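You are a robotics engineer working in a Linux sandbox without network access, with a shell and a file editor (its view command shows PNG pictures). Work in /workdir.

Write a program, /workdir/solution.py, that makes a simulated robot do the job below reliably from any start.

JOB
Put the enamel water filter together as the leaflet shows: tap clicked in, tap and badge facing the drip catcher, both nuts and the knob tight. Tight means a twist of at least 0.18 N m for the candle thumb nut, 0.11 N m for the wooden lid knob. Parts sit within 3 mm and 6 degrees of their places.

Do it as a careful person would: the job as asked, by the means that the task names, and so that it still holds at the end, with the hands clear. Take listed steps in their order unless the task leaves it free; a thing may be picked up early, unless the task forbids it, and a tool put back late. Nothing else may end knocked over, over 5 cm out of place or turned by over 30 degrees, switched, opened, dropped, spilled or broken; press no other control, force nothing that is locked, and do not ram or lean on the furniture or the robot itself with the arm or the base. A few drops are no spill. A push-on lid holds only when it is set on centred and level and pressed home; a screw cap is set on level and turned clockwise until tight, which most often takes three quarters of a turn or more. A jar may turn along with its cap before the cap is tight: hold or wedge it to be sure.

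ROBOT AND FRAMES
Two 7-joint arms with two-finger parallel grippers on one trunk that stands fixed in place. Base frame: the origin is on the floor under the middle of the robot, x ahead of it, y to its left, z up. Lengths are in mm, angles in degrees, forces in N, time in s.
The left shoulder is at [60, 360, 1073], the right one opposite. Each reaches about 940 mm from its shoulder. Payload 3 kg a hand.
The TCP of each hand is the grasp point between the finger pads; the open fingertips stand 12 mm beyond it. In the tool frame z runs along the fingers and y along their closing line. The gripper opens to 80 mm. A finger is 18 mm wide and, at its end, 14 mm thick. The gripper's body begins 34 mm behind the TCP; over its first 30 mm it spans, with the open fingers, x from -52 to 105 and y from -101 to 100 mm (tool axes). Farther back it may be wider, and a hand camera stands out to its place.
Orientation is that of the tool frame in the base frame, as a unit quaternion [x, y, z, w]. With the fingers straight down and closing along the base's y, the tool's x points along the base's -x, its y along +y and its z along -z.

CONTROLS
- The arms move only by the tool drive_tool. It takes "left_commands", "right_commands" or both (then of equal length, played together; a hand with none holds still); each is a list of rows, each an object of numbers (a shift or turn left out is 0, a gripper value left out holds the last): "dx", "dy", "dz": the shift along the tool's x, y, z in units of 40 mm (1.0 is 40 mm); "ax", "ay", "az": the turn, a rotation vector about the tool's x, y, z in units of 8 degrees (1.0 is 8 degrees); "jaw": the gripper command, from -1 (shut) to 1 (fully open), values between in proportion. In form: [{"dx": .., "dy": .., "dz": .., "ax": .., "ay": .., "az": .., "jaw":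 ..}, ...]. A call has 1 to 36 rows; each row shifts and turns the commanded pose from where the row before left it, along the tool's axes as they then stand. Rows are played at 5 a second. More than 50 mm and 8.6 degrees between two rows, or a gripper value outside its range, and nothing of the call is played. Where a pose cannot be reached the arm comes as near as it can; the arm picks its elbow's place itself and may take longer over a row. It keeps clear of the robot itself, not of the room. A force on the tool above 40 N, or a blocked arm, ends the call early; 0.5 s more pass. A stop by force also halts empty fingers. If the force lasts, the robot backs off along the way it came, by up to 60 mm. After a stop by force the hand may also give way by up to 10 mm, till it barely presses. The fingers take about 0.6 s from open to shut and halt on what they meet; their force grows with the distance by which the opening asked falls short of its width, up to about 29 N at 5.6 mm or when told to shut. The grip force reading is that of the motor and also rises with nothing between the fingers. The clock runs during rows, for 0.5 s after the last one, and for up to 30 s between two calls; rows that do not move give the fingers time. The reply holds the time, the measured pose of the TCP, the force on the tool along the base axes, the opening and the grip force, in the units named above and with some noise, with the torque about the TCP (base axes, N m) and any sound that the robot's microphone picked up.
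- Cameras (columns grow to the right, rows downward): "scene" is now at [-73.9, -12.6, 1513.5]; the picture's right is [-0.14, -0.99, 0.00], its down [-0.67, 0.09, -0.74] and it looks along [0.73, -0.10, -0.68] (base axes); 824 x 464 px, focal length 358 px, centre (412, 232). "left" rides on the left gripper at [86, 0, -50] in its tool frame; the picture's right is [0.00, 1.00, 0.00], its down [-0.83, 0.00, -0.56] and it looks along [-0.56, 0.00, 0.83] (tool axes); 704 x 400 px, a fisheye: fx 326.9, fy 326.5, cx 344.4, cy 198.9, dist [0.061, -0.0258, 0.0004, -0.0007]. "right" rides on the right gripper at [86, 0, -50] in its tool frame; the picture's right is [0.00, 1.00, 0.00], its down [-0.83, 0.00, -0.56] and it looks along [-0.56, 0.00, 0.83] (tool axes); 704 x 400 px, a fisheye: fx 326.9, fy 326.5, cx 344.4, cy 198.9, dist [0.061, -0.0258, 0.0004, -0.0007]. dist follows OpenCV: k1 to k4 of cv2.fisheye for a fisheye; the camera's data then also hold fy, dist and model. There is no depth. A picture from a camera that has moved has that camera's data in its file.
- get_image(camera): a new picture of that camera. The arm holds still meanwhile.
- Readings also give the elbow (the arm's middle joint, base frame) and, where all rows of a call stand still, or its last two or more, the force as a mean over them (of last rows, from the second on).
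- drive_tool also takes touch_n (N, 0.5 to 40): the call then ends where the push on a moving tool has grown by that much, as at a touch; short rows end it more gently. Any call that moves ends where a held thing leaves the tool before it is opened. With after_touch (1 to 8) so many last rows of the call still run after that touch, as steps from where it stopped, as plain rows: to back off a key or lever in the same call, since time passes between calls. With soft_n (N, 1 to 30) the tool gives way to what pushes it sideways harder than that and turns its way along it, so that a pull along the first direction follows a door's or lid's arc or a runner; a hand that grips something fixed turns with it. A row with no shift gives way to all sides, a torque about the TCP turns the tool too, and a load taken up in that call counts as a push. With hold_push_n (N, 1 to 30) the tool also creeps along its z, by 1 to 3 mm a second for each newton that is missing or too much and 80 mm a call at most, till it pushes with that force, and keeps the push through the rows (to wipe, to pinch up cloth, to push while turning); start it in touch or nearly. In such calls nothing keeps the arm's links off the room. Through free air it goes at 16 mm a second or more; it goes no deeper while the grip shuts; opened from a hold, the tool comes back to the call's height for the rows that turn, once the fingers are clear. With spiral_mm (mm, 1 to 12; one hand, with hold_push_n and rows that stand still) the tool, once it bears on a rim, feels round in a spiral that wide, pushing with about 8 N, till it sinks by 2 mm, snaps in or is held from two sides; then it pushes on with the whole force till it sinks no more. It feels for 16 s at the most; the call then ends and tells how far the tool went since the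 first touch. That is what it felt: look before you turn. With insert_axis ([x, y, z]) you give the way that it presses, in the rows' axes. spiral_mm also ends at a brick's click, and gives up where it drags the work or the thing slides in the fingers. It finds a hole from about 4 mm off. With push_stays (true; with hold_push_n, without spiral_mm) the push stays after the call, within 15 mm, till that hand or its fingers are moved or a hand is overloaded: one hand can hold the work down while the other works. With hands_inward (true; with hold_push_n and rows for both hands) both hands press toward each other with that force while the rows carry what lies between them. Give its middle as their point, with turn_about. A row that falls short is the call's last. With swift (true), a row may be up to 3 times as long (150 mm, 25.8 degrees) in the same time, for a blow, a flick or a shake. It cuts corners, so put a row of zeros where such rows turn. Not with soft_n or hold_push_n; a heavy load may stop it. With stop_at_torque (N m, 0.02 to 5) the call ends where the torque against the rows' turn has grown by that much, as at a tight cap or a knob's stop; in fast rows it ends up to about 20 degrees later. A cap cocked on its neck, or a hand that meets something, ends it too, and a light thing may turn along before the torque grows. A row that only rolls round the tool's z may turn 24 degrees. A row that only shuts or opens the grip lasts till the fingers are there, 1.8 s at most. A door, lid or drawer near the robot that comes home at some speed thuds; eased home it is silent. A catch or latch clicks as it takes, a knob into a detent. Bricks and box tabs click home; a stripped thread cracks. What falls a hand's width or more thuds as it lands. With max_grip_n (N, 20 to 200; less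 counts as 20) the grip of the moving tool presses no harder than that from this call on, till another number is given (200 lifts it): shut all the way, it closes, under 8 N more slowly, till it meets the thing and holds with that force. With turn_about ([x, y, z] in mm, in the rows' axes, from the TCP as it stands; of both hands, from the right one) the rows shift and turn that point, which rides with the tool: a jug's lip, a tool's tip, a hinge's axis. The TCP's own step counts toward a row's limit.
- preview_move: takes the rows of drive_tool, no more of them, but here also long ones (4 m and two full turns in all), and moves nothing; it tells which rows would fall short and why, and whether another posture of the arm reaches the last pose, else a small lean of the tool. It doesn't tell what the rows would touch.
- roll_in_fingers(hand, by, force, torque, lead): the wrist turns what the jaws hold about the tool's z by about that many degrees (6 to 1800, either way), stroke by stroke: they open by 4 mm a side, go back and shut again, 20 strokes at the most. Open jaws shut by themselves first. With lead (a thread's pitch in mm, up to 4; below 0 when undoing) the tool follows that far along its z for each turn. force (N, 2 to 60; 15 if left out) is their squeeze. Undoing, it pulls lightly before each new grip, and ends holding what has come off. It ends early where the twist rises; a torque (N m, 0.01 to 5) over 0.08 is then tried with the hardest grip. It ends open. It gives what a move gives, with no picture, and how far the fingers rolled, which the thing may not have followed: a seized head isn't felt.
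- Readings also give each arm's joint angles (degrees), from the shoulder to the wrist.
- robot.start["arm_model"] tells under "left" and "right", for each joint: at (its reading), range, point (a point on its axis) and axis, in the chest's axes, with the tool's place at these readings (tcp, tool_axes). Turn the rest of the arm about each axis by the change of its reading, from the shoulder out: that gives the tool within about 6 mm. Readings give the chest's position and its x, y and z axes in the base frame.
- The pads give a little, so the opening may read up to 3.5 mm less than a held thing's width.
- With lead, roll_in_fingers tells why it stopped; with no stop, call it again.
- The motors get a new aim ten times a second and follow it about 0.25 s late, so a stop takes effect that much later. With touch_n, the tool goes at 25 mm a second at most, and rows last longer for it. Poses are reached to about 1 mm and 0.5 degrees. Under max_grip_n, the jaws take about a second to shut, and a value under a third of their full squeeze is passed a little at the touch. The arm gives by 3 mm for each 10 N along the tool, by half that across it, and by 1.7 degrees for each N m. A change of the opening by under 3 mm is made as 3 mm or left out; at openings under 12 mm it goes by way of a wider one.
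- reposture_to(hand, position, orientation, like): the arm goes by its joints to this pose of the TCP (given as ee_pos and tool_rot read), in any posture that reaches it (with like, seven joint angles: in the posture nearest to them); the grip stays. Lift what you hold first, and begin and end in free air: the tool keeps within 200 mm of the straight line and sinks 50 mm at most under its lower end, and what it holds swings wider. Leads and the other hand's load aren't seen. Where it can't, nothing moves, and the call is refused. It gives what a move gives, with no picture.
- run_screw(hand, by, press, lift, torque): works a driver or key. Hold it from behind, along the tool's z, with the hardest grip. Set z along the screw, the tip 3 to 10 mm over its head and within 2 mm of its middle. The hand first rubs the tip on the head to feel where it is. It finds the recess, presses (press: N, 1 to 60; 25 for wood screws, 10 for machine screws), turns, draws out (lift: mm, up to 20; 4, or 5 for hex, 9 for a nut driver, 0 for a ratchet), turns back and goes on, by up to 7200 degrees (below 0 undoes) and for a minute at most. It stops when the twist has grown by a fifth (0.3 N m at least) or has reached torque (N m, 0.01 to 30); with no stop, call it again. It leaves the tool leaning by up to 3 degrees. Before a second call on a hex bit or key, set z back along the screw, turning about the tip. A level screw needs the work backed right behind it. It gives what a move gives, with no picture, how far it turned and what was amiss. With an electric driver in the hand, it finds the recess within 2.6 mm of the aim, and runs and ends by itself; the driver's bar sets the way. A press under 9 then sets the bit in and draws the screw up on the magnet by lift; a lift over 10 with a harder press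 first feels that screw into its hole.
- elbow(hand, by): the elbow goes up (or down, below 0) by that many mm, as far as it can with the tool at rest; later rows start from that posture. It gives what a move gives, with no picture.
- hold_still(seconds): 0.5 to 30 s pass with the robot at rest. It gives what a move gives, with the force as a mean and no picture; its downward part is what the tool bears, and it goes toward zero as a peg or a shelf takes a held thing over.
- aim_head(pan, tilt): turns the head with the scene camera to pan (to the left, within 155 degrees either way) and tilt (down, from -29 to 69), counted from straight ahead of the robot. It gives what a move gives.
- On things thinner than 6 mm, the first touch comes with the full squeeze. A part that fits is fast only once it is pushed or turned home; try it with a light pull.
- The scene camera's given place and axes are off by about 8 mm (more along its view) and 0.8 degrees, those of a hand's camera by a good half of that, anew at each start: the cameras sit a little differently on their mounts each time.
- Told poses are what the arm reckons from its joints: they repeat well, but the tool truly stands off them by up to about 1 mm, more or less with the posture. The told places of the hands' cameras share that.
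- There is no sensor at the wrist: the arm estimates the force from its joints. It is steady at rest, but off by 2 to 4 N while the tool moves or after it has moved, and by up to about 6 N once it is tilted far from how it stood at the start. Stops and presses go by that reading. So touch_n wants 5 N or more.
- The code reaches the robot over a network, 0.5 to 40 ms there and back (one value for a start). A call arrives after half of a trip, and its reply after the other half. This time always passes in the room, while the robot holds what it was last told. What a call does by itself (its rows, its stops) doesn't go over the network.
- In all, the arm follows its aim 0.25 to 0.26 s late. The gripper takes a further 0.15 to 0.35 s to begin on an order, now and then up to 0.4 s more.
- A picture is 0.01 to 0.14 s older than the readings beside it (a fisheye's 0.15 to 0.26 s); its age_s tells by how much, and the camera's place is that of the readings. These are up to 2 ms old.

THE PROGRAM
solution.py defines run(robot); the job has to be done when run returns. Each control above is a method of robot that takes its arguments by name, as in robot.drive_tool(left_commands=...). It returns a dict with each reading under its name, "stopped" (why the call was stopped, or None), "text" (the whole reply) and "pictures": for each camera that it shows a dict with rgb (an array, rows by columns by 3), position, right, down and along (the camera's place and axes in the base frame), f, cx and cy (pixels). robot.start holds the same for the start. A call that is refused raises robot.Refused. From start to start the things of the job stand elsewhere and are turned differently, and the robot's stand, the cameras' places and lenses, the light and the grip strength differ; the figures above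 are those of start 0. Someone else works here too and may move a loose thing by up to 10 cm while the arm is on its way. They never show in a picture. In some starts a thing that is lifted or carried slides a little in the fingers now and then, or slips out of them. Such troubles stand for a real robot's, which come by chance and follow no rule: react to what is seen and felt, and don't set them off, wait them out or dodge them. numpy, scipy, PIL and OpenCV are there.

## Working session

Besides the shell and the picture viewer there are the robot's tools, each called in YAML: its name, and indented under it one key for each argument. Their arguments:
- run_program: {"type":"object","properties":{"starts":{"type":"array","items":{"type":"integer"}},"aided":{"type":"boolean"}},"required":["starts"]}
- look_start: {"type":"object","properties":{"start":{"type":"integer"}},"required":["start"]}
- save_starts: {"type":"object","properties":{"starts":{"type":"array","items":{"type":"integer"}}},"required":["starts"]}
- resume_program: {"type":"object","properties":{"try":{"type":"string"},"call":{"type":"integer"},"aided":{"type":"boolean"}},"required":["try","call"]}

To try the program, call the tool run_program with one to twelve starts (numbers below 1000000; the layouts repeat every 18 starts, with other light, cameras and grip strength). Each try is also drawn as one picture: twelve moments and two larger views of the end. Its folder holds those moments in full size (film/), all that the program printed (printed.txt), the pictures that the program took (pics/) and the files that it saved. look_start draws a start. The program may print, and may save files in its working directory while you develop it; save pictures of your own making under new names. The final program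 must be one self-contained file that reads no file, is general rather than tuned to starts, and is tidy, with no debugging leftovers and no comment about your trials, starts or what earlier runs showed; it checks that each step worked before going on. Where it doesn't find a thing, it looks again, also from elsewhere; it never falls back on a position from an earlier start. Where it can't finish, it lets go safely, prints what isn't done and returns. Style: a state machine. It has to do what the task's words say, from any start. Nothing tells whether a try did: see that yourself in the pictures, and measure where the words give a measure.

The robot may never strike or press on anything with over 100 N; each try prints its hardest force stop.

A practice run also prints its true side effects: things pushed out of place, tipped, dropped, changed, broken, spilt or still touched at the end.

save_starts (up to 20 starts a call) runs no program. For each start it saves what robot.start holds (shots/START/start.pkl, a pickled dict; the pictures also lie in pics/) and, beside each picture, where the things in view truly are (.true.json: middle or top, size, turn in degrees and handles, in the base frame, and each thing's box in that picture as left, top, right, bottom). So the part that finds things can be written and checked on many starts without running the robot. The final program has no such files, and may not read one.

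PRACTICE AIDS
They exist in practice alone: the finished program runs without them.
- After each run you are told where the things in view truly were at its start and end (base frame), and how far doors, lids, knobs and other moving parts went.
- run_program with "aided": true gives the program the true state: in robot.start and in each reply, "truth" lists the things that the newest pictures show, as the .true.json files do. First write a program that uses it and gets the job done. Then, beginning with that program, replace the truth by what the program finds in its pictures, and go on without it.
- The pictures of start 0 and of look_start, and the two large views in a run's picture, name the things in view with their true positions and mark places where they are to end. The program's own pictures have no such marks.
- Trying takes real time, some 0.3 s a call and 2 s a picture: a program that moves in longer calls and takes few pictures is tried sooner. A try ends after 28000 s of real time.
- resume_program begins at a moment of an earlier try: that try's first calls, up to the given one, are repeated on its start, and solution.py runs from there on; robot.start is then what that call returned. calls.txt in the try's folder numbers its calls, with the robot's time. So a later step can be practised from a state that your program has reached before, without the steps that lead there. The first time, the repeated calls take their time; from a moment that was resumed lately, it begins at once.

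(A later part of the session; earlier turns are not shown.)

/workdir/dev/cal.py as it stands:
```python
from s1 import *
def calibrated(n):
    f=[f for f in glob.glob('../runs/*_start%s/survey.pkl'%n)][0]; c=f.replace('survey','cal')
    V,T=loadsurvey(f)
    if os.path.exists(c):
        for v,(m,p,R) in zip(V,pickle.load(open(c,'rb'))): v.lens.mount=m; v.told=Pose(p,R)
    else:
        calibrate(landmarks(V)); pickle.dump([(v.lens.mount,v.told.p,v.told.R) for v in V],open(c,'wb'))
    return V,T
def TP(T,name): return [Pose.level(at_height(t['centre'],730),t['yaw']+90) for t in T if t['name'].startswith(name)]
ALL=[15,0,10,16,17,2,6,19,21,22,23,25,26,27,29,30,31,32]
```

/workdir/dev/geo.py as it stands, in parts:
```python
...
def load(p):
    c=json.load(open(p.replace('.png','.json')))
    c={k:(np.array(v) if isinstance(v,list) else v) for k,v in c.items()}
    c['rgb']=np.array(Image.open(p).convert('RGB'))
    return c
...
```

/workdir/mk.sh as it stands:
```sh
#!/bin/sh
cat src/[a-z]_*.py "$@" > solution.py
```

```bash
cd /workdir && cat src/e_arm.py src/f_plan.py src/g_work.py
```

```text
# ---------------------------------------------------------------- arms

FAST, CARRY, SLOW, CREEP, FEEL = 230.0, 120.0, 50.0, 15.0, 5.0
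MAX_ROLL = 152.0

# The gripper as spheres (x, y, z, radius) in the tool frame; a finger's y counts from its pad.
FINGER = np.array([[x, y, z, r] for x in (-2.5, 2.5) for y, z, r in ((7, 5, 7), (9, -7, 8.5))] + [[0, 16, -21, 13]])
PALM = np.array([[x, y, -47, 13] for x in (-13, 0, 13) for y in range(-88, 89, 16)]
                + [[0, y, -75, 28] for y in range(-70, 71, 35)]
                + [[-39, 0, -50, 14], [45, 0, -52, 18], [66, 0, -52, 18], [87, 0, -52, 18]]
                + [[0, 0, -120, 45], [0, 0, -165, 52], [0, 0, -215, 58]])


class Arm:
    """One arm: its readings, its reach and bulk, what it holds, and its moves in base coordinates."""

    def __init__(self, robot, side):
        self.robot, self.side, self.sign = robot, side, 1 if side == "left" else -1
        self.shoulder = np.array([60.0, 360.0 * self.sign, 1073.0])
        self.home = hand([580, 500 * self.sign, 1090], 0)
        self.lens, self.sounds = Lens(), ""
        self.load, self.hold, self.way_out = None, None, None
        self.read(robot.start)
        self.aim = self.pose

    def read(self, reply):
        def value(name):
            return np.array(reply[f"{self.side}_{name}"], float)
        self.pose = Pose(value("ee_pos"), Rotation.from_quat(value("tool_rot")).as_matrix())
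        self.opening, self.force, self.torque = float(value("opening")), value("ft_force"), value("ft_torque")
        self.joints, self.stopped = value("joint angles"), reply["stopped"]
        self.sounds += "".join(line for line in reply["text"].splitlines() if line.startswith("heard"))

    def mid_yaw(self, point):
        """The hand's yaw at that point with the wrist's last joint in the middle of its range."""
        return azimuth(point - self.shoulder) - 45 * self.sign

    def roll(self, pose):
        return wrap(hand_angles(pose)[0] - self.mid_yaw(pose.p))

    def wrist(self, pose):
        """Where the forearm ends."""
        fingers = pose.R[:, 2]
        centre = pose.p - 207 * fingers
        span = centre - self.shoulder
        return centre - 88 * unit(span - (span @ fingers) * fingers)

    def stretch(self, pose):
        """Distance from the shoulder to the wrist; the straight arm spans 719 mm."""
        return float(np.linalg.norm(self.wrist(pose) - self.shoulder))

    def strain(self, pose):
        """How near a pose is to the ends of the arm's range: 0 well within, inf beyond."""
        stretch = self.stretch(pose)
        if not 340 < stretch < 706:
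            return np.inf
        roll = abs(self.roll(pose))
        if roll > MAX_ROLL:
            return np.inf
        return max(stretch - 670, 0) / 15 + max(450 - stretch, 0) / 30 + max(roll - 110, 0) / 30

    def body(self, pose, opening):
        """Spheres that fill the fingers, the hand and the forearm at a pose."""
        finger = FINGER + [0, opening / 2, 0, 0]
        spheres = np.vstack([finger, finger * [1, -1, 1, 1], PALM])
        wrist = self.wrist(pose)
        span = min(self.stretch(pose), 718)
        back, along = unit(self.shoulder - wrist), (span ** 2 + 393 ** 2 - 326 ** 2) / (2 * span)
        forearm = along * back + np.sqrt(max(393 ** 2 - along ** 2, 0)) * unit(Z - back[2] * back)
        return np.vstack([np.c_[pose(spheres[:, :3]), spheres[:, 3]],
                          [[*(wrist + share * forearm), 70] for share in (0, 0.2, 0.4, 0.6)]])

    def between(self, start, end, step, swing):
        """Poses on the straight way to end, at most step mm and swing degrees apart.

        The hand turns the way round that keeps the wrist within its range.
        """
        (_, lean0), (_, lean1) = hand_angles(start), hand_angles(end)
        yaw0, yaw1 = (self.mid_yaw(pose.p) + self.roll(pose) for pose in (start, end))
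        angle = np.hypot(yaw1 - yaw0, np.linalg.norm(lean1 - lean0))
        count = int(max(start.distance_to(end) / step, angle / swing)) + 1
        return [hand(start.p + s * (end.p - start.p), yaw0 + s * (yaw1 - yaw0), lean0 + s * (lean1 - lean0))
                for s in np.arange(1, count + 1) / count]

    def play(self, rows, **options):
        """Plays rows; tells whether they ran to their end."""
        for k in range(0, len(rows), 36):
            self.read(self.robot.drive_tool(**{f"{self.side}_commands": rows[k:k + 36]}, **options))
            if self.stopped:
                self.aim = self.pose
                return False
        return True

    def move(self, *targets, speed=FAST, **options):
        """Goes straight from target to target; tells whether it got to the last."""
        rows, last = [], self.aim
        for target in targets:
            for pose in self.between(last, target, speed / 5, np.clip(speed / 20, 1, 8)):
                step = last.inverse() @ pose
                values = np.r_[step.p / 40, Rotation.from_matrix(step.R).as_rotvec(degrees=True) / 8]
                rows.append(dict(zip(("dx", "dy", "dz", "ax", "ay", "az"), map(float, values))))
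                last = pose
            rows.append({})
        if self.play(rows, **options):
            self.aim = last
            if self.pose.distance_to(last) < 12 and self.pose.angle_to(last) < 5:
                return True
            self.aim = self.pose
        return False

    def settle(self, target):
        """Goes to a target close by and takes out what is left between it and the measured pose."""
        self.move(target, speed=SLOW)
        for _ in range(3):
            if self.stopped or self.pose.distance_to(target) < 0.35:
                break
            self.aim = Pose(target.p - 0.7 * (target.p - self.pose.p), self.pose.R)
            self.move(target, speed=SLOW)

    def jaws(self, opening):
        self.play([{"jaw": float(np.clip(opening / 40 - 1, -1, 1))}, {}, {}])

    def grips(self, kind):
        return self.opening > 1.5 and abs(self.opening - kind.width) < 4

    def rest(self):
        self.read(self.robot.hold_still(seconds=0.5))

    def unwind(self):
        """Brings the elbow back over the arm if it has wandered to a side."""
        if abs(self.joints[2]) > 30:
            orientation = Rotation.from_matrix(self.aim.R).as_quat().tolist()
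            with contextlib.suppress(self.robot.Refused):
                self.read(self.robot.reposture_to(hand=self.side, position=self.aim.p.tolist(),
                                                  orientation=orientation, like=[0, 20, 0, 100, 0, 60, 0]))
            self.aim = self.pose

    def look(self):
        self.rest()
        picture = self.robot.get_image(camera=self.side)["pictures"][self.side]
        return View(picture, self.lens, self.pose, self.opening)


# ---------------------------------------------------------------- planning

Plan = collections.namedtuple("Plan", "cost arm grip goal")
LEAFLETS_X = 1005.0
STAND_X = 662.0
HOVER = 60.0


def spins(pose):
    return [pose @ Pose.level(0 * Z, yaw) for yaw in range(0, 360, 15)]


class Planner:
    """Chooses ways, grips and places that keep the arms clear of the scene."""

    def __init__(self, scene, arms):
        self.scene, self.arms = scene, arms

    def gaps(self, arm, poses, opening, but=(), loaded=False):
        """For each pose, how near the arm (with its load, if loaded) comes to anything."""
        spheres = np.array([arm.body(pose, opening) for pose in poses])
        gaps = np.minimum(LEAFLETS_X - spheres[..., 0], spheres[..., 2] - TABLE)
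        gaps[:, :2 * len(FINGER)] = np.inf
        if loaded:
            cloud = np.array([(pose @ arm.hold)(arm.load.kind.cloud) for pose in poses])
            spheres = np.hstack([spheres, np.pad(cloud, ((0, 0), (0, 0), (0, 1)))])
            gaps = np.hstack([gaps, np.full(cloud.shape[:2], np.inf)])
        centres, radii = spheres[..., :3], spheres[..., 3]
        for part in self.scene.known(*but):
            near = np.linalg.norm((centres - part.pose.p)[..., :2], axis=-1) < part.kind.radius + radii + 40
            if near.any():
                gaps[near] = np.minimum(gaps[near], part.distance(centres[near]))
        return (gaps - radii).min(1)

    def route(self, arm, target):
        """The waypoints of a short and roomy way to the target, or None."""
        start = arm.aim

        def exits(pose, z):
            inward = unit(at_height(arm.shoulder - pose.p, 0))
            return [Pose(at_height(pose.p + pull * inward, z), pose.R) for pull in (0, 60, 130)]

        def length(way):
            return sum(a.distance_to(b) for a, b in zip([start, *way], way))

        ways, low = [[target]], max(start.p[2], target.p[2])
        for z in (low, low + 15, *range(int(low) + 40, 1170, 50)):
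            for first, last in itertools.product(exits(start, z), exits(target, z)):
                middle = arm.between(first, last, 1e3, 1e3)[0]
                detour = Pose([540, (first.p[1] + last.p[1]) / 2, z], middle.R)
                ways += [[first, last, target], [first, detour, last, target]]
        least = min(3.0, self.gaps(arm, [start], arm.opening, [arm.load], bool(arm.load))[0] - 0.5)
        best_cost, best = np.inf, None
        for way in sorted(ways, key=length):
            if length(way) > best_cost:
                break
            poses = [pose for a, b in zip([start, *way], way) for pose in arm.between(a, b, 20, 10)]
            strain = max(arm.strain(pose) for pose in poses[len(way) > 1:])
            if strain < np.inf:
                gaps = self.gaps(arm, poses, arm.opening, [arm.load], bool(arm.load))
                cost = length(way) + 30 * strain + 4 * np.maximum(30 - gaps, 0).sum()
                if gaps.min() > least and cost < best_cost:
                    best_cost, best = cost, way
        return best

    def effort(self, arm, pose, rise, opening, but):
        """How awkward it is to come down by rise to a pose: 0 at best, inf if it cannot be done."""
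        strain = max(arm.strain(pose), arm.strain(pose.shifted(Z * rise)))
        if strain == np.inf:
            return strain
        gap = self.gaps(arm, [pose.shifted(Z * rise * s) for s in (0, 0.3, 0.65, 1)], opening, but).min()
        lean = np.linalg.norm(hand_angles(pose)[1])
        return strain + 20 / max(gap, 1) + lean / 20 if gap > 1.5 else np.inf

    def transfer(self, part, goals, hover_z, grips=None, arms=None):
        """The easiest Plan that takes the part to one of the goals (cost, pose), or None."""
        kind, but = part.kind, (part, self.scene.rest) if part.kind is TAP else (part,)
        picks = [(self.effort(arm, part.pose @ grip, HOVER, kind.gape, but), arm, grip)
                 for arm in arms or self.arms for grip in grips or kind.grips]
        best, efforts = Plan(np.inf, None, None, None), {}
        for cost, arm, grip in sorted(picks, key=lambda pick: pick[0]):
            for extra, goal in goals:
                if cost + extra < best.cost:
                    pose = goal @ grip
                    key = (arm, *np.round(pose.p, 1), *np.round(pose.R.ravel(), 2))
                    if key not in efforts:
                        efforts[key] = self.effort(arm, pose, hover_z - goal.p[2], kind.width + 12, (part,))
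                    if cost + extra + efforts[key] < best.cost:
                        best = Plan(cost + extra + efforts[key], arm, grip, goal)
        return best if best.arm else None

    def sweep(self, target):
        """The poses that the stand passes on its way to a target."""
        start = self.scene.stand.pose
        return [Pose.level(start.p + s * (target.p - start.p), start.yaw + s * wrap(target.yaw - start.yaw))
                for s in np.linspace(0.2, 1, 5)]

    def in_way(self, target):
        stand = self.scene.stand
        return [part for part in self.scene.known(stand) if not part.placed
                and min(part.gap(STAND, pose) for pose in self.sweep(target))
                < min(14, part.gap(STAND, stand.pose) - 1)]

    def stand_target(self):
        """Where both hands reach all of the filter, with the fewest parts to be moved aside."""
        scene = self.scene
        side = 0.2 * np.mean([part.pose.p[1] for part in scene.known() if part.kind.radius < 30])
        burdens = {TAP: 100, REST: 100, LID: 5, TANK: 5, CHAMBER: 5}

        def cost(target):
            return (((target.p[1] - side) / 45) ** 2 + abs(target.yaw) / 15
                    + sum(burdens.get(part.kind, 1) for part in self.in_way(target)))

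        return min((Pose.level([STAND_X, y, TABLE], yaw) for y in range(-100, 101, 10) for yaw in (-6, 0, 6)),
                   key=cost)

    def spots(self, part, target, arms):
        """Goals (cost, pose) on the bare table, off the stand's way, that these arms reach well."""
        scene, kind = self.scene, part.kind
        cells = GRID[::6, ::6].reshape(-1, 3)
        room = CELL * ndimage.distance_transform_edt(np.pad(scene.bare, 1))[1:-1:6, 1:-1:6].ravel() + 20
        for other in scene.known(part):
            room = np.minimum(room, other.distance(cells + Z * 10) - other.kind.height / 6)
        for pose in self.sweep(target):
            room = np.minimum(room, STAND.distance(pose, cells + Z * 10))
        room = np.minimum(room, np.linalg.norm((cells - target(SEAT))[:, :2], axis=1) - 130) - kind.radius
        costs = 80 / np.clip(room, 1, 80) + np.linalg.norm(cells - part.pose.p, axis=1) / 400
        goals = []
        for arm in arms:
            span = np.linalg.norm((cells - arm.shoulder)[:, :2], axis=1)
            usable = (room > 20) & (span > 520) & (span < 740)
            for _ in range(4):
                if usable.any():
                    k = np.where(usable, costs, np.inf).argmin()
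                    goals += [(costs[k], pose) for pose in spins(Pose.level(cells[k], part.pose.yaw))]
                    usable &= np.linalg.norm(cells - cells[k], axis=1) > 60
        return goals


# ---------------------------------------------------------------- handling

SURVEY = (((580, 500, 1090), 0), ((700, 480, 980), -70), ((700, 120, 980), 70), ((600, 200, 1090), 0))
IN_HAND = (1.5, 1.5, 3, 1, 1, 0.5)
HUNG = (1, 1, 3, 3, 2, 1)


class Worker:
    """Looks, fetches and sets down; raises Setback where something does not work out."""

    def __init__(self, robot):
        self.arms = [Arm(robot, "left"), Arm(robot, "right")]
        self.scene = Scene()
        self.planner = Planner(self.scene, self.arms)
        self.busy = None

    def other(self, arm):
        return self.arms[arm is self.arms[0]]

    def go(self, arm, *targets, **options):
        arrived = arm.move(*targets, **options)
        self.check_load(arm)
        if not arrived:
            raise Setback(f"the {arm.side} hand stopped on its way: {arm.stopped or 'it fell short'}")

    def check_load(self, arm):
        part = arm.load
        if part:
            part.pose = arm.pose @ arm.hold
            if not arm.grips(part.kind):
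                part.pose, arm.load = Pose.level(at_height(part.pose.p, TABLE), part.pose.yaw), None
                raise Setback(f"the {part.kind.name} is no longer in the fingers")

    def travel(self, arm, target, alone=True):
        """Takes the hand to a pose round whatever is in the way; if alone, the other hand parks first."""
        if alone:
            self.park(self.other(arm))
        way = self.planner.route(arm, target)
        if not way:
            raise Setback(f"there is no free way for the {arm.side} hand")
        arm.way_out = None
        self.go(arm, *way, speed=CARRY if arm.load else FAST)
        self.busy = arm

    def park(self, arm):
        if arm.aim.distance_to(arm.home) > 20:
            self.travel(arm, arm.home, alone=False)
            arm.unwind()

    def look(self, arm):
        view = arm.look()
        self.check_load(arm)
        self.scene.notice(view, *(each.load for each in self.arms))
        return view

    def survey(self, shift):
        """Pictures of the whole table by both hands, from poses moved by shift."""
        views = []
        for arm in self.arms:
            arm.jaws(80)
            for (x, y, z), yaw in SURVEY:
                pose = hand(np.array([x, y * arm.sign, z]) + shift, yaw * arm.sign)
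                if self.planner.effort(arm, pose, 0, 80, ()) < 3:
                    self.travel(arm, pose)
                    views.append(arm.look())
            if not self.scene.known():
                views[-1].balance()
        return views

    def view_filter(self, top, back=110.0, rise=90.0, arm=None, yaw=0.0):
        """A picture of the filter from in front of its top part and above it."""
        arm, stand = arm or self.busy, self.scene.stand.pose
        point = at_height(stand(SEAT) - back * heading(stand.yaw + yaw), top.pose.p[2] + top.kind.height + rise)
        poses = [pinch(point, stand.yaw + yaw, lean) for lean in (0, 10, 20)]
        self.travel(arm, min(poses, key=lambda pose: round(arm.strain(pose), 0)))
        return self.look(arm)

    def locate(self, part, arm):
        """Measures a part from where the hand is, else from higher up."""
        for _ in range(3):
            views = [self.look(arm)]
            if self.scene.follow(part, views) or (not part.placed and self.scene.search(part, views, 130)):
                return
            self.travel(arm, arm.aim.shifted(Z * 70))
        raise Setback(f"the {part.kind.name} is not where it was seen last")

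    def reach_for(self, part, plan, alone=True):
        """Brings the open fingers to the plan's grip; tells whether the part has stayed for it."""
        arm, planned = plan.arm, part.pose
        arm.jaws(part.kind.gape)
        self.travel(arm, (planned @ plan.grip).shifted(Z * HOVER), alone)
        self.locate(part, arm)
        if part.pose.distance_to(planned) > 10 or part.pose.angle_to(planned) > 8:
            return False
        grip = part.pose @ plan.grip
        arm.way_out = grip.shifted(Z * HOVER)
        self.go(arm, arm.way_out, speed=SLOW)
        arm.move(grip, speed=CREEP, touch_n=10)
        down = arm.pose.p[2] < grip.p[2] + 3
        if down and self.scene.follow(part, [self.look(arm)]):
            down = grip.distance_to(part.pose @ plan.grip) < 6
            if down:
                arm.settle(part.pose @ plan.grip)
        if not down:
            self.go(arm, arm.way_out, speed=SLOW)
        return down

    def fetch(self, part, choose):
        """Picks the part up by the Plan that choose() gives, and gives that plan; None without one."""
        for _ in range(5):
            plan = choose()
            if not plan:
                return None
            if self.reach_for(part, plan):
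                arm = plan.arm
                arm.jaws(0)
                if not arm.grips(part.kind):
                    arm.jaws(part.kind.gape)
                    raise Setback(f"the fingers did not close on the {part.kind.name}")
                part.set(part.pose, False)
                hold = arm.pose.inverse() @ part.pose
                arm.load, arm.hold = part, hold.shifted(-Y * hold(plan.grip.p)[1])
                self.go(arm, arm.aim.shifted(Z * 35), speed=SLOW)
                return plan
        raise Setback(f"the fingers did not get round the {part.kind.name}")

    def check_hold(self, arm, view):
        """Measures how the load sits in the fingers."""
        kind = arm.load.kind
        spread = HUNG if kind.radius > 40 else IN_HAND
        found = self.scene.sight(arm.load, [view], spread=spread, frame=arm.pose)
        if found.good:
            arm.hold, arm.load.pose = arm.pose.inverse() @ found.pose, found.pose
        elif found.expected >= 30 and found.support < 0.3:
            raise Setback(f"the {kind.name} has shifted in the fingers")

    def align(self, arm, base, place, height):
        """Brings the load to height over its place on base, by what one picture shows of both.

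        Gives the tool's pose with the load in that place.
        """
        for _ in range(4):
            view = self.look(arm)
            self.check_hold(arm, view)
            found = self.scene.sight(base, [view], spread=(3, 3, 1.5, 0, 0, 0 if base.kind.round else 1))
            if found.expected >= 40 and found.support < 0.3:
                raise Setback(f"the {base.kind.name} is not where it was seen last")
            target = (found.pose if found.good else base.pose) @ place @ arm.hold.inverse()
            above = target.shifted(Z * height)
            if flat(above.p - arm.pose.p) < 0.6 and abs(above.p[2] - arm.pose.p[2]) < 3:
                break
            arm.settle(above)
        return target

    def lower(self, arm, target, beyond):
        """Feels its way down; gives how far above the target the hand has stopped."""
        arm.move(target.shifted(-Z * beyond), speed=FEEL, touch_n=9)
        self.check_load(arm)
        return arm.pose.p[2] - target.p[2]

    def let_go(self, arm, pose, placed):
        arm.load.set(pose, placed)
        width, arm.load = arm.load.kind.width, None
        arm.jaws(max(width + 12, 26))

    def back_off(self, arm):
        self.go(arm, arm.way_out, speed=SLOW)
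        arm.way_out = None

    def put_on_table(self, arm, goal):
        part, target = arm.load, goal @ arm.hold.inverse()
        self.travel(arm, target.shifted(Z * 35))
        self.check_hold(arm, self.look(arm))
        target = goal @ arm.hold.inverse()
        arm.way_out = target.shifted(Z * HOVER)
        self.go(arm, target.shifted(Z * 12), speed=CREEP, touch_n=10)
        if self.lower(arm, target, 5) > 5:
            raise Setback(f"the {part.kind.name} has met something on its way down")
        self.let_go(arm, goal, False)
        self.back_off(arm)
        self.locate(part, arm)

    def relay(self, part, target, arms):
        """Moves a part to a free spot that these arms reach well; tells whether there was a way."""
        plan = self.fetch(part, lambda: self.planner.transfer(
            part, self.planner.spots(part, target, arms), TABLE + 35))
        if plan:
            self.put_on_table(plan.arm, plan.goal)
        return bool(plan)

    def bring(self, part, places, hover, grips=None):
        """Carries a part to hover mm over its base's origin, above one of the places (cost, pose).

        A part that no hand can take there at once is first put where one can. Gives the arm and place.
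        """
        base, scene = part.base, self.scene

        def choose():
            goals = [(cost, base.pose @ place) for cost, place in places]
            return self.planner.transfer(part, goals, base.pose.p[2] + hover, grips)

        def able(arm):
            return any(arm.strain(at_hover(base.pose @ place) @ grip) < np.inf
                       for _, place in places[:24] for grip in (grips or part.kind.grips)[:10])

        def at_hover(pose):
            return Pose(at_height(pose.p, base.pose.p[2] + hover), pose.R)

        for _ in range(3):
            plan = self.fetch(part, choose)
            if plan:
                self.travel(plan.arm, at_hover(plan.goal) @ plan.arm.hold.inverse())
                plan.arm.way_out = plan.arm.aim
                return plan.arm, base.pose.inverse() @ plan.goal
            neighbours = [each for each in scene.known(part, scene.stand, scene.tap, scene.rest)
                          if not each.placed and each.gap(part.kind, part.pose) < 100]
            neighbours.sort(key=lambda each: each.gap(part.kind, part.pose))
            movable = [(part, list(filter(able, self.arms)))] * (part.kind is not TAP)
            if not any(self.relay(each, scene.stand.pose, arms)
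                       for each, arms in movable + [(each, self.arms) for each in neighbours]):
                break
        raise Setback(f"no hand can take the {part.kind.name} to its place")

    def discard(self, arm):
        """Puts whatever the hand holds down on a free spot."""
        part, grip = arm.load, arm.hold.inverse()
        goals = self.planner.spots(part, self.scene.stand.pose, [arm])
        if part.kind is TAP:
            goals = [(0, self.scene.rest.pose)]
        costs = [cost + self.planner.effort(arm, goal @ grip, HOVER, part.kind.gape, (part, self.scene.rest))
                 for cost, goal in goals]
        if min(costs, default=np.inf) == np.inf:
            raise Setback(f"there is no free spot for the {part.kind.name}")
        self.put_on_table(arm, goals[np.argmin(costs)][1])
```

```bash
cd /workdir && cat src/h_job.py dev/debug.py dev/lib.py dev/p1.py
```

```text
# ---------------------------------------------------------------- the job

THREAD_PITCH = 1.25
TIGHT = 0.3
TIPPED = Pose([-25, 0, 0], turn(Y, -8)) @ Pose([25, 0, 0])


class Job(Worker):
    """The state machine: each state does a piece of its step, checks it and gives the next state."""

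    def __init__(self, robot):
        super().__init__(robot)
        self.troubles = (Setback, robot.Refused)
        self.target, self.tight = None, set()

    def run(self):
        state, visits, setbacks = self.take_stock, collections.Counter(), collections.Counter()
        while state:
            name = state.__name__
            visits[name] += 1
            try:
                state = state()
            except self.troubles as trouble:
                print(f"{name}: {trouble}")
                setbacks[name] += 1
                state = self.recover
            if setbacks[name] > 4 or visits[name] > 30:
                state = self.give_up()

    def take_stock(self):
        for shift in ([0, 0, 0], [-40, -70, 30], [30, 60, -20]):
            missing = self.scene.take_stock(self.survey(shift))
            if not missing:
                return self.place_stand
        raise Setback("cannot find the " + ", ".join(part.kind.name for part in missing))

    def place_stand(self):
        """Draws the stand, by the inside of its frame, to where both hands reach over it."""
        stand = self.scene.stand
        if self.scene.catcher.placed or (self.target and stand.pose.distance_to(self.target) < 12):
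            return self.place_catcher
        target = self.target = self.planner.stand_target()
        blocking = self.planner.in_way(target)
        if blocking:
            if not any(self.relay(part, target, self.arms) for part in blocking if part.kind not in (TAP, REST)):
                raise Setback("there is no room for the stand")
            return self.place_stand
        plan = self.planner.transfer(stand, [(0, target)], TABLE + HOVER)
        if not plan:
            raise Setback("no hand reaches the stand")
        if self.reach_for(stand, plan):
            arm = plan.arm
            arm.jaws(80)
            if not 60 < arm.opening < 74:
                raise Setback("the fingers are not in the stand's frame")
            drawn = arm.move(target @ plan.grip, speed=SLOW)
            stand.pose = Pose.level(at_height((arm.pose @ plan.grip.inverse()).p, TABLE), target.yaw)
            arm.jaws(STAND.gape)
            arm.way_out = arm.aim.shifted(Z * 90)
            if not drawn:
                raise Setback("the stand has caught on something")
            self.back_off(arm)
            self.locate(stand, arm)
        return self.place_stand

    def confirm(self, part, view, within=3.0):
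        """Checks in a picture that a part sits in its place; if not, it counts as loose again."""
        scene = self.scene
        base = scene.sight(part.base, [view])
        found = scene.sight(part, [view], spread=(3, 3, 2, 2, 2, 0 if part.kind.round else 3))
        pose = part.pose
        if found.good:
            off = found.pose.p - (base.pose if base.good else part.base.pose)(part.place.p)
            sits = flat(off) < within and abs(off[2]) < 3.5 and found.pose.tilt < 3.5
            pose = Pose.level(found.pose.p if not sits else at_height(found.pose.p, part.goal.p[2]), found.pose.yaw)
        part.set(pose, found.good and sits)
        if not found.good:
            raise Setback(f"the {part.kind.name} does not show in its place")
        return part.placed

    def put(self, arm, part, place, near):
        """Aligns the load from near mm above its place and lowers it there."""
        for nudge in (0 * Z, *heading(np.array([0, 180, 90, 270])) * 1.8):
            target = self.align(arm, part.base, place, near).shifted(nudge)
            arm.settle(target.shifted(Z * near))
            if self.lower(arm, target, 5 if place.p[2] < part.place.p[2] + 7.5 else 0) < 3.5:
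                return
            self.go(arm, target.shifted(Z * near), speed=CREEP)
        raise Setback(f"the {part.kind.name} does not go down into its place")

    def set_on(self, part, places, hover, near):
        """Carries a part over its base, sets it down in one of the places and lets go of it."""
        arm, place = self.bring(part, places, hover)
        self.put(arm, part, place, near - place.p[2])
        self.let_go(arm, part.goal @ Pose.level(0 * Z, place.yaw), True)
        arm.way_out = arm.aim.shifted(Z * max(hover - place.p[2], 45))
        self.back_off(arm)

    def place_catcher(self):
        """Sets the catcher into the frame, near edge first, which keeps the hand off the seat."""
        catcher = self.scene.catcher
        if catcher.placed:
            return self.place_tank
        places = [(0, catcher.place @ TIPPED @ Pose.level(0 * Z, yaw)) for yaw in (0, 180)]
        self.set_on(catcher, places, 50, 34)
        self.confirm(catcher, self.view_filter(self.scene.stand, 130, 70))
        return self.place_catcher

    def facing(self, pot):
        """By how many degrees the pot's mark is turned away from the catcher."""
        return wrap(pot.pose.yaw - self.scene.stand.pose.yaw)

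    def place_pot(self, pot, wanted, within):
        """Sets a pot on its base or turns it there; tells whether it already sat as wanted."""
        if pot.placed and abs(self.facing(pot) - wanted) < 2.5:
            return True
        base = pot.base
        aim = self.scene.stand.pose.yaw + wanted - base.pose.yaw
        places = [(0 if miss == 0 else 8 + abs(miss) / 30, pot.place @ Pose.level(0 * Z, aim + miss))
                  for miss in (0, 30, -30, 60, -60, 90, -90, 135, -135, 180)]
        hover = base.kind.height + 14
        self.set_on(pot, places, hover, hover - 3)
        views = [self.view_filter(pot, yaw=yaw * self.busy.sign) for yaw in (-25, 15)]
        if self.confirm(pot, views[-1], within) and not self.scene.find_yaw(pot, views):
            print(f"the mark of the {pot.kind.name} is not on the near side")
        return False

    def place_tank(self):
        if self.scene.tap.placed or self.place_pot(self.scene.tank, 1.0, 2.5):
            return self.fit_tap
        return self.place_tank

    def hold_tank(self, helper, arm, pose):
        """Takes the tank by its far rim, clear of the other arm at that pose."""
        tank, theirs = self.scene.tank, arm.body(pose, arm.opening)

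        def apart(grip):
            ours = helper.body(tank.pose @ grip, TANK.gape)
            gaps = np.linalg.norm(ours[:, None, :3] - theirs[:, :3], axis=-1) - ours[:, 3:] - theirs[:, 3]
            return gaps.min() > 25

        grips = [grip for grip in TANK.grips if 10 < helper.sign * azimuth(grip.p) < 50 and apart(grip)]
        plan = self.planner.transfer(tank, [(0, tank.pose)], tank.pose.p[2], grips, [helper])
        if not plan or not self.reach_for(tank, plan, alone=False):
            raise Setback("the second hand cannot hold the tank")
        helper.jaws(0)
        if not helper.grips(TANK):
            raise Setback("the fingers did not close on the tank")

    def push_home(self, arm, along):
        """Pushes in small steps till the tap snaps in, then eases off; tells whether it has."""
        arm.rest()
        free = arm.force @ along
        arm.move(arm.aim.shifted(along * 26), speed=FEEL, touch_n=8)
        for _ in range(20):
            if "snap" in arm.sounds or free - arm.force @ along > 26:
                break
            arm.move(arm.aim.shifted(along * 1.2), speed=FEEL)
        for _ in range(20):
            if free - arm.force @ along < 5:
                break
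            arm.move(arm.aim.shifted(-along * 1.0), speed=FEEL)
        return "snap" in arm.sounds

    def fit_tap(self):
        scene = self.scene
        tap, tank = scene.tap, scene.tank
        if tap.placed:
            return self.place_chamber
        arm, _ = self.bring(tap, [(0, tap.place.shifted(-X * 36))], 0)
        helper, along = self.other(arm), tank.pose.R[:, 0]
        self.hold_tank(helper, arm, tap.goal @ arm.hold.inverse())
        for nudge in ([0, 0, 0], [0, 0, 2.5], [0, 0, -2.5], [0, 2.5, 0], [0, -2.5, 0]):
            self.go(arm, arm.way_out, arm.way_out.shifted([0, 40 * arm.sign, 30]), speed=SLOW)
            view = self.look(arm)
            self.check_hold(arm, view)
            socket = scene.sight(tank, [view], TANK.mark, (0.5, 2, 2, 0, 0, 0))
            target = ((socket.pose if socket.good else tank.pose) @ tap.place @ arm.hold.inverse()).shifted(nudge)
            self.go(arm, target.shifted(-along * 36), speed=SLOW)
            arm.settle(target.shifted(-along * 22))
            arm.sounds = ""
            if self.push_home(arm, along):
                break
        else:
            raise Setback("the tap does not click in")
        self.let_go(arm, tap.goal, True)
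        arm.way_out = arm.aim @ Pose(-Z * 70)
        self.back_off(arm)
        helper.jaws(TANK.gape)
        self.back_off(helper)
        if "pop" in arm.sounds:
            raise Setback("the tap has come out again")
        view = self.view_filter(tank, arm=arm)
        scene.follow(scene.stand, [view])
        self.confirm(tank, view)
        self.confirm(tap, view, 4)
        return self.place_tank

    def place_chamber(self):
        if self.scene.seals[0].placed or self.place_pot(self.scene.chamber, 1.5, 3.0):
            return self.place_seals
        return self.place_chamber

    def thread_on(self, part, heights):
        """Lets a part down a rod of the chamber, to one of these heights over its floor."""
        places = [((z - heights[0]) / 4, pose) for z in heights for pose in spins(Pose(at_height(part.place.p, z)))]
        self.set_on(part, places, POT_HEIGHT + 12, ROD_TOP + 7)
        if not self.confirm(part, self.view_filter(part.base, 20, 60), 4):
            raise Setback(f"the {part.kind.name} is not on its rod")

    def place_seals(self):
        for seal in self.scene.seals:
            if not seal.placed:
                self.thread_on(seal, (83, 91, 97))
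        return self.place_candles

    def place_candles(self):
        for candle in self.scene.candles:
            if not candle.placed:
                self.thread_on(candle, (24, 32))
        return self.fit_nuts

    def screw_down(self, arm, part, travel):
        """Turns a nut or knob that rests travel mm over its place till it is tight.

        The hand pushes down meanwhile, so that what lies below does not turn along.
        """
        kind, turned, stops = part.kind, 0.0, 0
        axis = at_height(part.pose.p, part.goal.p[2] + kind.grips[0].p[2])
        for _ in range(int(travel / THREAD_PITCH * 360 / 280) + 8):
            if arm.opening > kind.width + 4:
                point = axis + Z * max(travel - THREAD_PITCH * turned / 360, 0)
                arm.settle(hand(point, arm.mid_yaw(point) + 140))
                arm.jaws(0)
                if not arm.grips(kind):
                    raise Setback(f"the fingers did not close on the {kind.name}")
            roll = arm.roll(arm.pose)
            free = arm.play([{"az": 1.25}] * max(int((roll + 140) / 10), 1), hold_push_n=13, stop_at_torque=TIGHT)
            stroke = roll - arm.roll(arm.pose)
            turned, stops = turned + stroke, 0 if free else 1 + stops * (stroke < 30)
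            arm.jaws(kind.width + 10)
            arm.aim = arm.pose
            if stops == 2:
                return
        raise Setback(f"the {kind.name} does not get tight")

    def screw_on(self, part, top, travel):
        """Screws a part onto a thread that ends at top in its base's frame."""
        if not part.placed:
            upright = [grip for grip in part.kind.grips if grip.R[2, 2] < -0.999]
            places = [(0, pose) for pose in spins(part.place.shifted(Z * travel))]
            arm, place = self.bring(part, places, part.base.kind.height + 10, upright)
            self.put(arm, part, place, top + 7 - place.p[2])
            part.set(Pose(at_height(part.pose.p, part.goal.p[2])), True)
            arm.load = None
        else:
            arm, travel = self.busy, 0
            arm.jaws(part.kind.width + 10)
            self.travel(arm, hand(part.pose.p + Z * 50, arm.mid_yaw(part.pose.p)))
            arm.way_out = arm.aim
        self.screw_down(arm, part, travel)
        self.back_off(arm)
        self.tight.add(part)

    def fit_nuts(self):
        for nut in self.scene.nuts:
            if nut not in self.tight:
                self.screw_on(nut, ROD_TOP, 7)
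        return self.place_lid

    def place_lid(self):
        lid = self.scene.lid
        if lid.placed:
            return self.fit_knob
        self.scene.follow(lid.base, [self.view_filter(lid.base)])
        self.set_on(lid, [(0, pose) for pose in spins(lid.place)], POT_HEIGHT + 14, POT_HEIGHT + 11)
        self.confirm(lid, self.view_filter(lid, 60, 35))
        return self.place_lid

    def fit_knob(self):
        if self.scene.knob not in self.tight:
            self.screw_on(self.scene.knob, LID.height, 4)
        return self.inspect

    def inspect(self):
        scene = self.scene
        self.view_filter(scene.knob, 130, 30)
        for arm in self.arms:
            self.park(arm)
        print("The water filter is put together.")

    def clear_hands(self):
        """Gets both hands out of the work and puts down what they hold."""
        for arm in sorted(self.arms, key=lambda arm: not arm.load):
            if arm.way_out:
                if not arm.load:
                    arm.jaws(STAND.gape if arm.opening > 60 else arm.opening + 20)
                arm.aim = arm.pose
                self.back_off(arm)
        for arm in self.arms:
            if arm.load:
                self.discard(arm)

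    def recover(self):
        self.clear_hands()
        return self.take_stock

    def give_up(self):
        with contextlib.suppress(*self.troubles):
            self.clear_hands()
        for arm in self.arms:
            with contextlib.suppress(*self.troubles):
                self.park(arm)
        screwed = (NUT, KNOB)
        left = [part.kind.name for part in self.scene.parts
                if part.base and not (part in self.tight if part.kind in screwed else part.placed)]
        print("Not done: " + ", ".join(left))


def run(robot):
    Job(robot).run()


# ======== debugging aids (development only)
import time as _time
np.set_printoptions(suppress=True, precision=1, linewidth=200)
_NAMES={STAND:'oak filter stand',CATCHER:'drip catcher',TANK:'enamel tank',CHAMBER:'enamel top',TAP:'push-in tap',CANDLE:'filter candle',LID:'enamel lid',SEAL:'candle seal',NUT:'candle thumb nut',KNOB:'wooden lid knob'}
_S={'truth':[],'calls':0,'t':0,'pic':0}
class _Robot:
    def __init__(s,r): s.r=r; s.start=r.start; s.Refused=r.Refused
    def __getattr__(s,n):
        def f(**k):
            _S['calls']+=1
            rep=getattr(s.r,n)(**k)
            if 'time' in rep: _S['t']=rep['time']
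            if n=='get_image': _S['truth']=rep.get('truth',[]); _S['pic']=_S['calls']
            for l in rep['text'].splitlines():
                if l.startswith('heard'): _log('   ',l)
            if rep.get('stopped') and 'as much as was asked' not in rep['stopped'] and 'torque' not in rep['stopped']: _log('    STOP',rep['stopped'][:110])
            return rep
        return f
def _log(*a): print('%4d %4.0f'%(_S['calls'],_S['t']),*a,flush=True)
def _true(kind,pose):
    c=[t for t in _S['truth'] if t['name'].startswith(_NAMES.get(kind,'??'))]
    if not c: return ''
    mid=pose(Z*(42 if kind is TAP else kind.height/2))
    t=min(c,key=lambda t:np.linalg.norm(mid-t['centre']))
    return 'err %s'%(mid-t['centre'])+('' if kind.round and not kind.mark else ' yaw %.1f'%wrap(pose.yaw-t['yaw']-90))+(' tilt %s'%t['tilt'] if t['tilt'] and kind is not TAP else '')
def _hand(p): y,l=hand_angles(p); return '%s yaw %.0f lean %.0f'%(p.p.round(),y,np.linalg.norm(l))
def _wrap(cls,name,after=None,before=None):
    f=getattr(cls,name)
    def g(self,*a,**k):
        if before: before(self,*a,**k)
        r=f(self,*a,**k)
        if after: after(r,self,*a,**k)
        return r
    g.__name__=name; setattr(cls,name,g)
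_last=[None]
for _n in 'take_stock place_stand place_catcher place_tank fit_tap place_chamber place_seals place_candles fit_nuts place_lid fit_knob inspect recover'.split():
    def _b(self,_n=_n):
        if _last[0]!=_n: _log('==',_n)
        _last[0]=_n
    _wrap(Job,_n,before=_b)
_quiet=[0]
_wrap(Scene,'notice',before=lambda *a:_quiet.__setitem__(0,1),after=lambda *a:_quiet.__setitem__(0,0))
_wrap(Scene,'take_stock',before=lambda *a:_quiet.__setitem__(0,1),after=lambda r,s,v:(_quiet.__setitem__(0,0),_log('  stock',[(p.kind.name[-4:],*p.pose.p[:2].round().astype(int).tolist()) for p in s.known()],'missing',[p.kind.name for p in r],[a.mount for a in {x.lens:0 for x in v}])))
_wrap(Scene,'sight',after=lambda r,s,part,views,*a,**k:_quiet[0] or _log('    see',part.kind.name,'%d/%d'%(r.hits,r.expected),r.pose.p,'tilt %.1f'%r.pose.tilt if r.pose.tilt>.05 else '',_true(part.kind,r.pose)))
_wrap(Scene,'search',after=lambda r,s,part,views,*a:len(views)>1 or _log('    search',part.kind.name,r,part.pose.p,_true(part.kind,part.pose)))
_wrap(Scene,'find_yaw',after=lambda r,s,part,views:_log('    yaw',part.kind.name,r,'%.1f'%part.pose.yaw,_true(part.kind,part.pose)))
_wrap(Planner,'transfer',after=lambda r,s,part,*a,**k:_log('  plan',part.kind.name,*(('%.1f'%r.cost,r.arm.side,_hand(part.pose@r.grip),'->',_hand(r.goal@r.grip)) if r else ('NONE',))))
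_wrap(Planner,'stand_target',after=lambda r,s:_log('  target',r.p,round(r.yaw),[p.kind.name for p in s.in_way(r)]))
_wrap(Worker,'lower',after=lambda r,s,arm,*a:_log('   lowered to %.1f above'%r,arm.pose.p,'F',arm.force,'open',arm.opening))
_wrap(Job,'confirm',after=lambda r,s,part,*a:_log('   confirm',part.kind.name,r))
_wrap(Job,'push_home',after=lambda r,s,arm,*a:_log('   pushed',r,arm.pose.p,arm.force))
_wrap(Arm,'play',after=lambda r,s,rows,**k:'stop_at_torque' in k and _log('   stroke',r,'roll %.0f'%s.roll(s.pose),s.pose.p,'F',s.force,'Mz %.2f'%s.torque[2]))
def run(robot):
    job=Job(_Robot(robot))
    try: job.run()
    finally: _log('end; cpu %.0f s'%_time.process_time())
import glob,json,os,sys,pickle
for f in sorted(glob.glob('/workdir/src/[a-f]_*.py')): exec(compile(open(f).read(),f,'exec'))
from PIL import Image
CAMR=np.array([[0,1,0],[-0.8274,0,-0.5616],[-0.5616,0,0.8274]]).T
def loadview(p,lens,opening=80):
    c=json.load(open(p.replace('.png','.json'))); c['rgb']=np.array(Image.open(p).convert('RGB'))
    v=View(c,lens,None,opening); R=v.told.R@CAMR.T
    v.tool=Pose(v.told.p-R@CAMERA_ON_TOOL,R); v.name=p
    return v
def draw(v,items,sc=3,crop=True,pad=25,screens=()):
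    im=cv2.resize(v.rgb.astype(np.uint8),None,fx=sc,fy=sc,interpolation=cv2.INTER_CUBIC); allp=[]
    for shape,pose in items:
        pts,_,_=shape.contour(pose.inverse()(v.pose.p)); pts=pose(pts); pts=pts[v.sees(pts,screens)]
        if not len(pts): continue
        px=v.project(pts); allp.append(px)
        for p in px: cv2.circle(im,tuple(np.round(((p+.5)*sc-.5)*16).astype(int)),18,(255,255,0),-1,cv2.LINE_AA,4)
    if crop and allp:
        a=np.vstack(allp); lo=np.maximum(a.min(0)-pad,0).astype(int)*sc; hi=(a.max(0)+pad).astype(int)*sc
        im=im[lo[1]:hi[1],lo[0]:hi[0]]
    return im[::-1,::-1]
def sheet(ims,out='/workdir/pics/o.png',W=2000):
    x=y=h=0;pos=[]
    for c in ims:
        if x+c.shape[1]>W and x: x=0;y+=h+4;h=0
        pos.append((x,y));x+=c.shape[1]+4;h=max(h,c.shape[0])
    S=np.zeros((y+h,max(p[0]+c.shape[1] for p,c in zip(pos,ims)),3),np.uint8)
    for p,c in zip(pos,ims):S[p[1]:p[1]+c.shape[0],p[0]:p[0]+c.shape[1]]=c
    Image.fromarray(S).save(out)
np.set_printoptions(suppress=True,precision=2,linewidth=170)
# offline planning check on true layouts
from cal import *
import lib
for f in ('g_work','h_job'): exec(compile(open('/workdir/src/%s.py'%f).read(),f,'exec'))
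class R:
    start=pickle.load(open('/workdir/shots/0/start.pkl','rb')); Refused=KeyError
def setup(n):
    V,T=calibrated(n); job=Job(R); sc=job.scene; used={}
    N=dict(NAMES); N[TANK]='enamel tank'; N[CHAMBER]='enamel top'
    for p in sc.parts:
        k=used[p.kind]=used.get(p.kind,-1)+1; p.pose=TP(T,N[p.kind])[k]
    sc.rest.pose=sc.tap.pose
    sc.bare=np.max([v.overhead(PALE,0) for v in V],0)>0.5
    return job
if __name__=='__main__':
    ims=[]
    for n in ALL:
        job=setup(n); t0=time.time(); t=job.planner.stand_target(); print(n%18,t.p,round(t.yaw),[p.kind.name for p in job.planner.in_way(t)],'%.1f'%(time.time()-t0))
        ims.append(np.dstack([job.scene.bare.astype(np.uint8)*255]*3)[::-1,::-1])
    sheet(ims,W=1600)
```

View /workdir/pics/o.png

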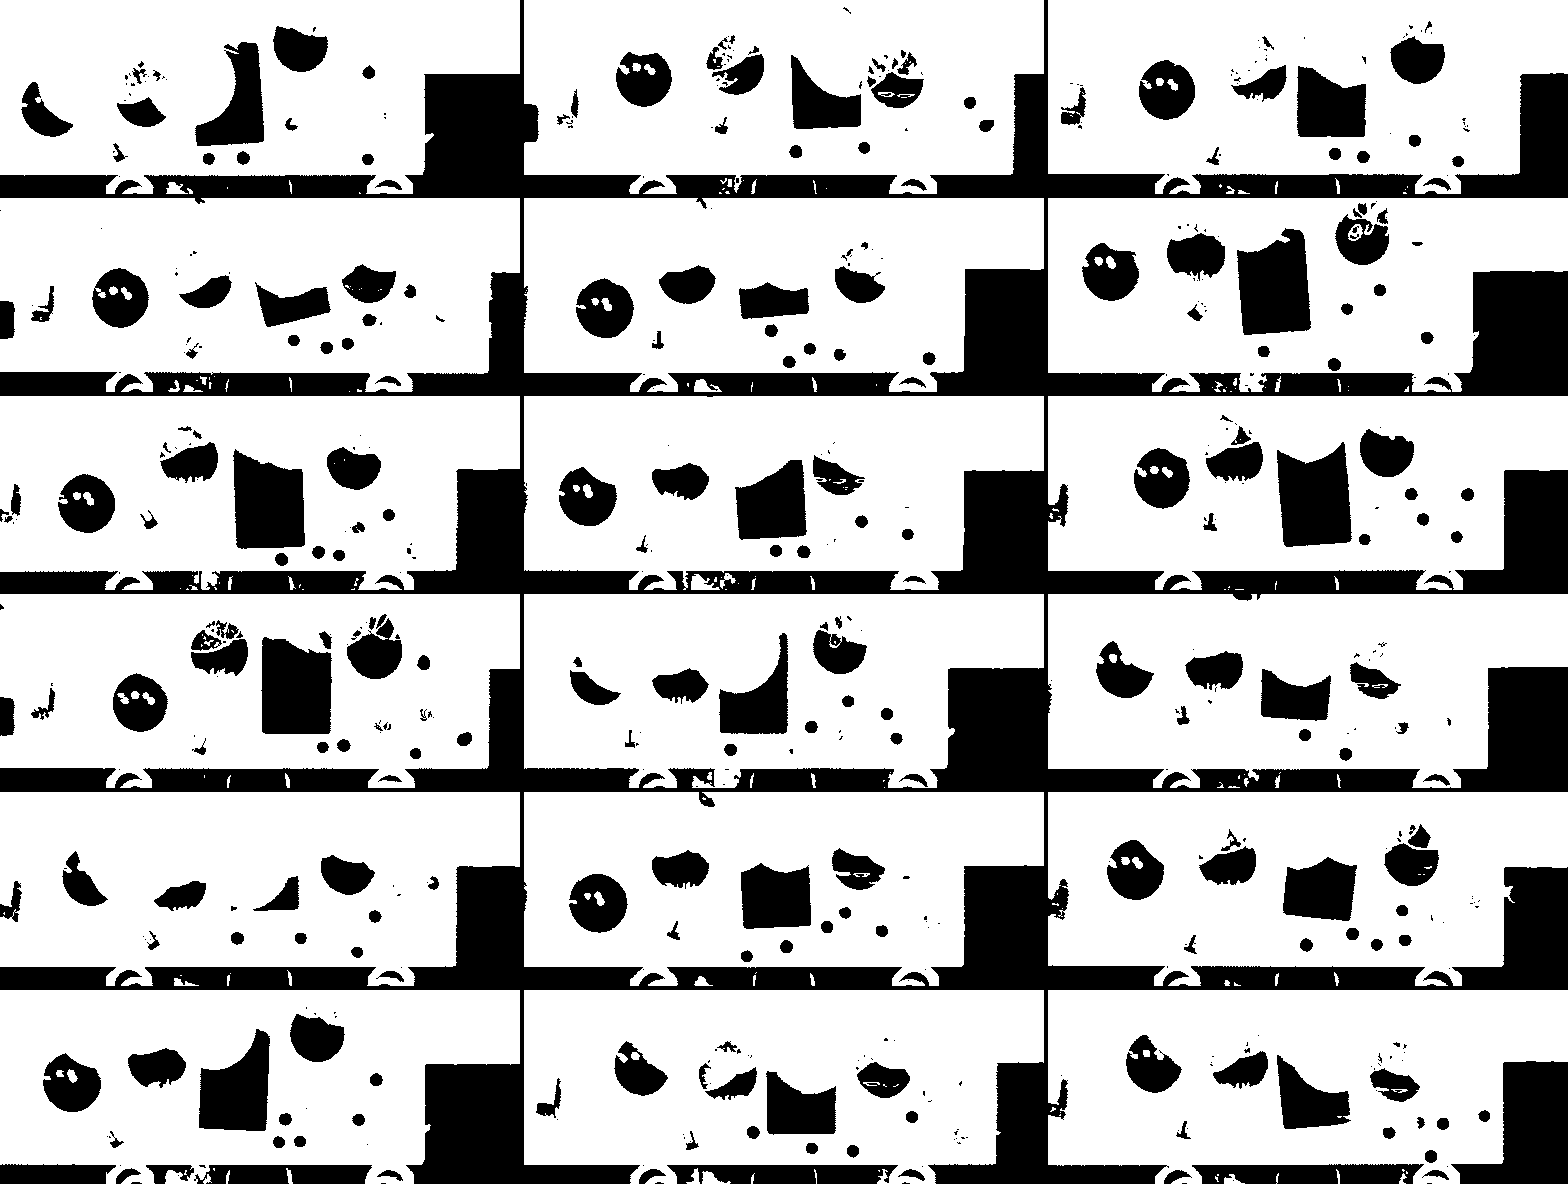

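```bash
cd /workdir && ./mk.sh dev/debug.py && python3 - <<'E'
import json,glob
for n in range(18):
    T={}
    for f in glob.glob(f'shots/{n}/**/*.true.json',recursive=True):
        d=json.load(open(f)); d=d if isinstance(d,list) else d.get('things',d)
        for t in d: T[t['name']]=t
    if n==0: print(list(T)); print([t for k,t in T.items() if 'mail' in k or 'bean' in k])
    print(n,[(k[:12],[round(x) for x in t.get('centre',t.get('top'))]) for k,t in T.items() if 'mail' in k or 'bean' in k])
E
```

```text
['oak filter stand', 'drip catcher', 'enamel tank', 'enamel top chamber', 'candle seal', 'filter candle', 'enamel lid', 'push-in tap', 'candle thumb nut', 'wooden lid knob', 'tap rest']
[]
0 []
1 []
2 []
3 []
4 []
5 []
6 []
7 []
8 []
9 []
10 []
11 []
12 []
13 []
14 []
15 []
16 []
17 []
```

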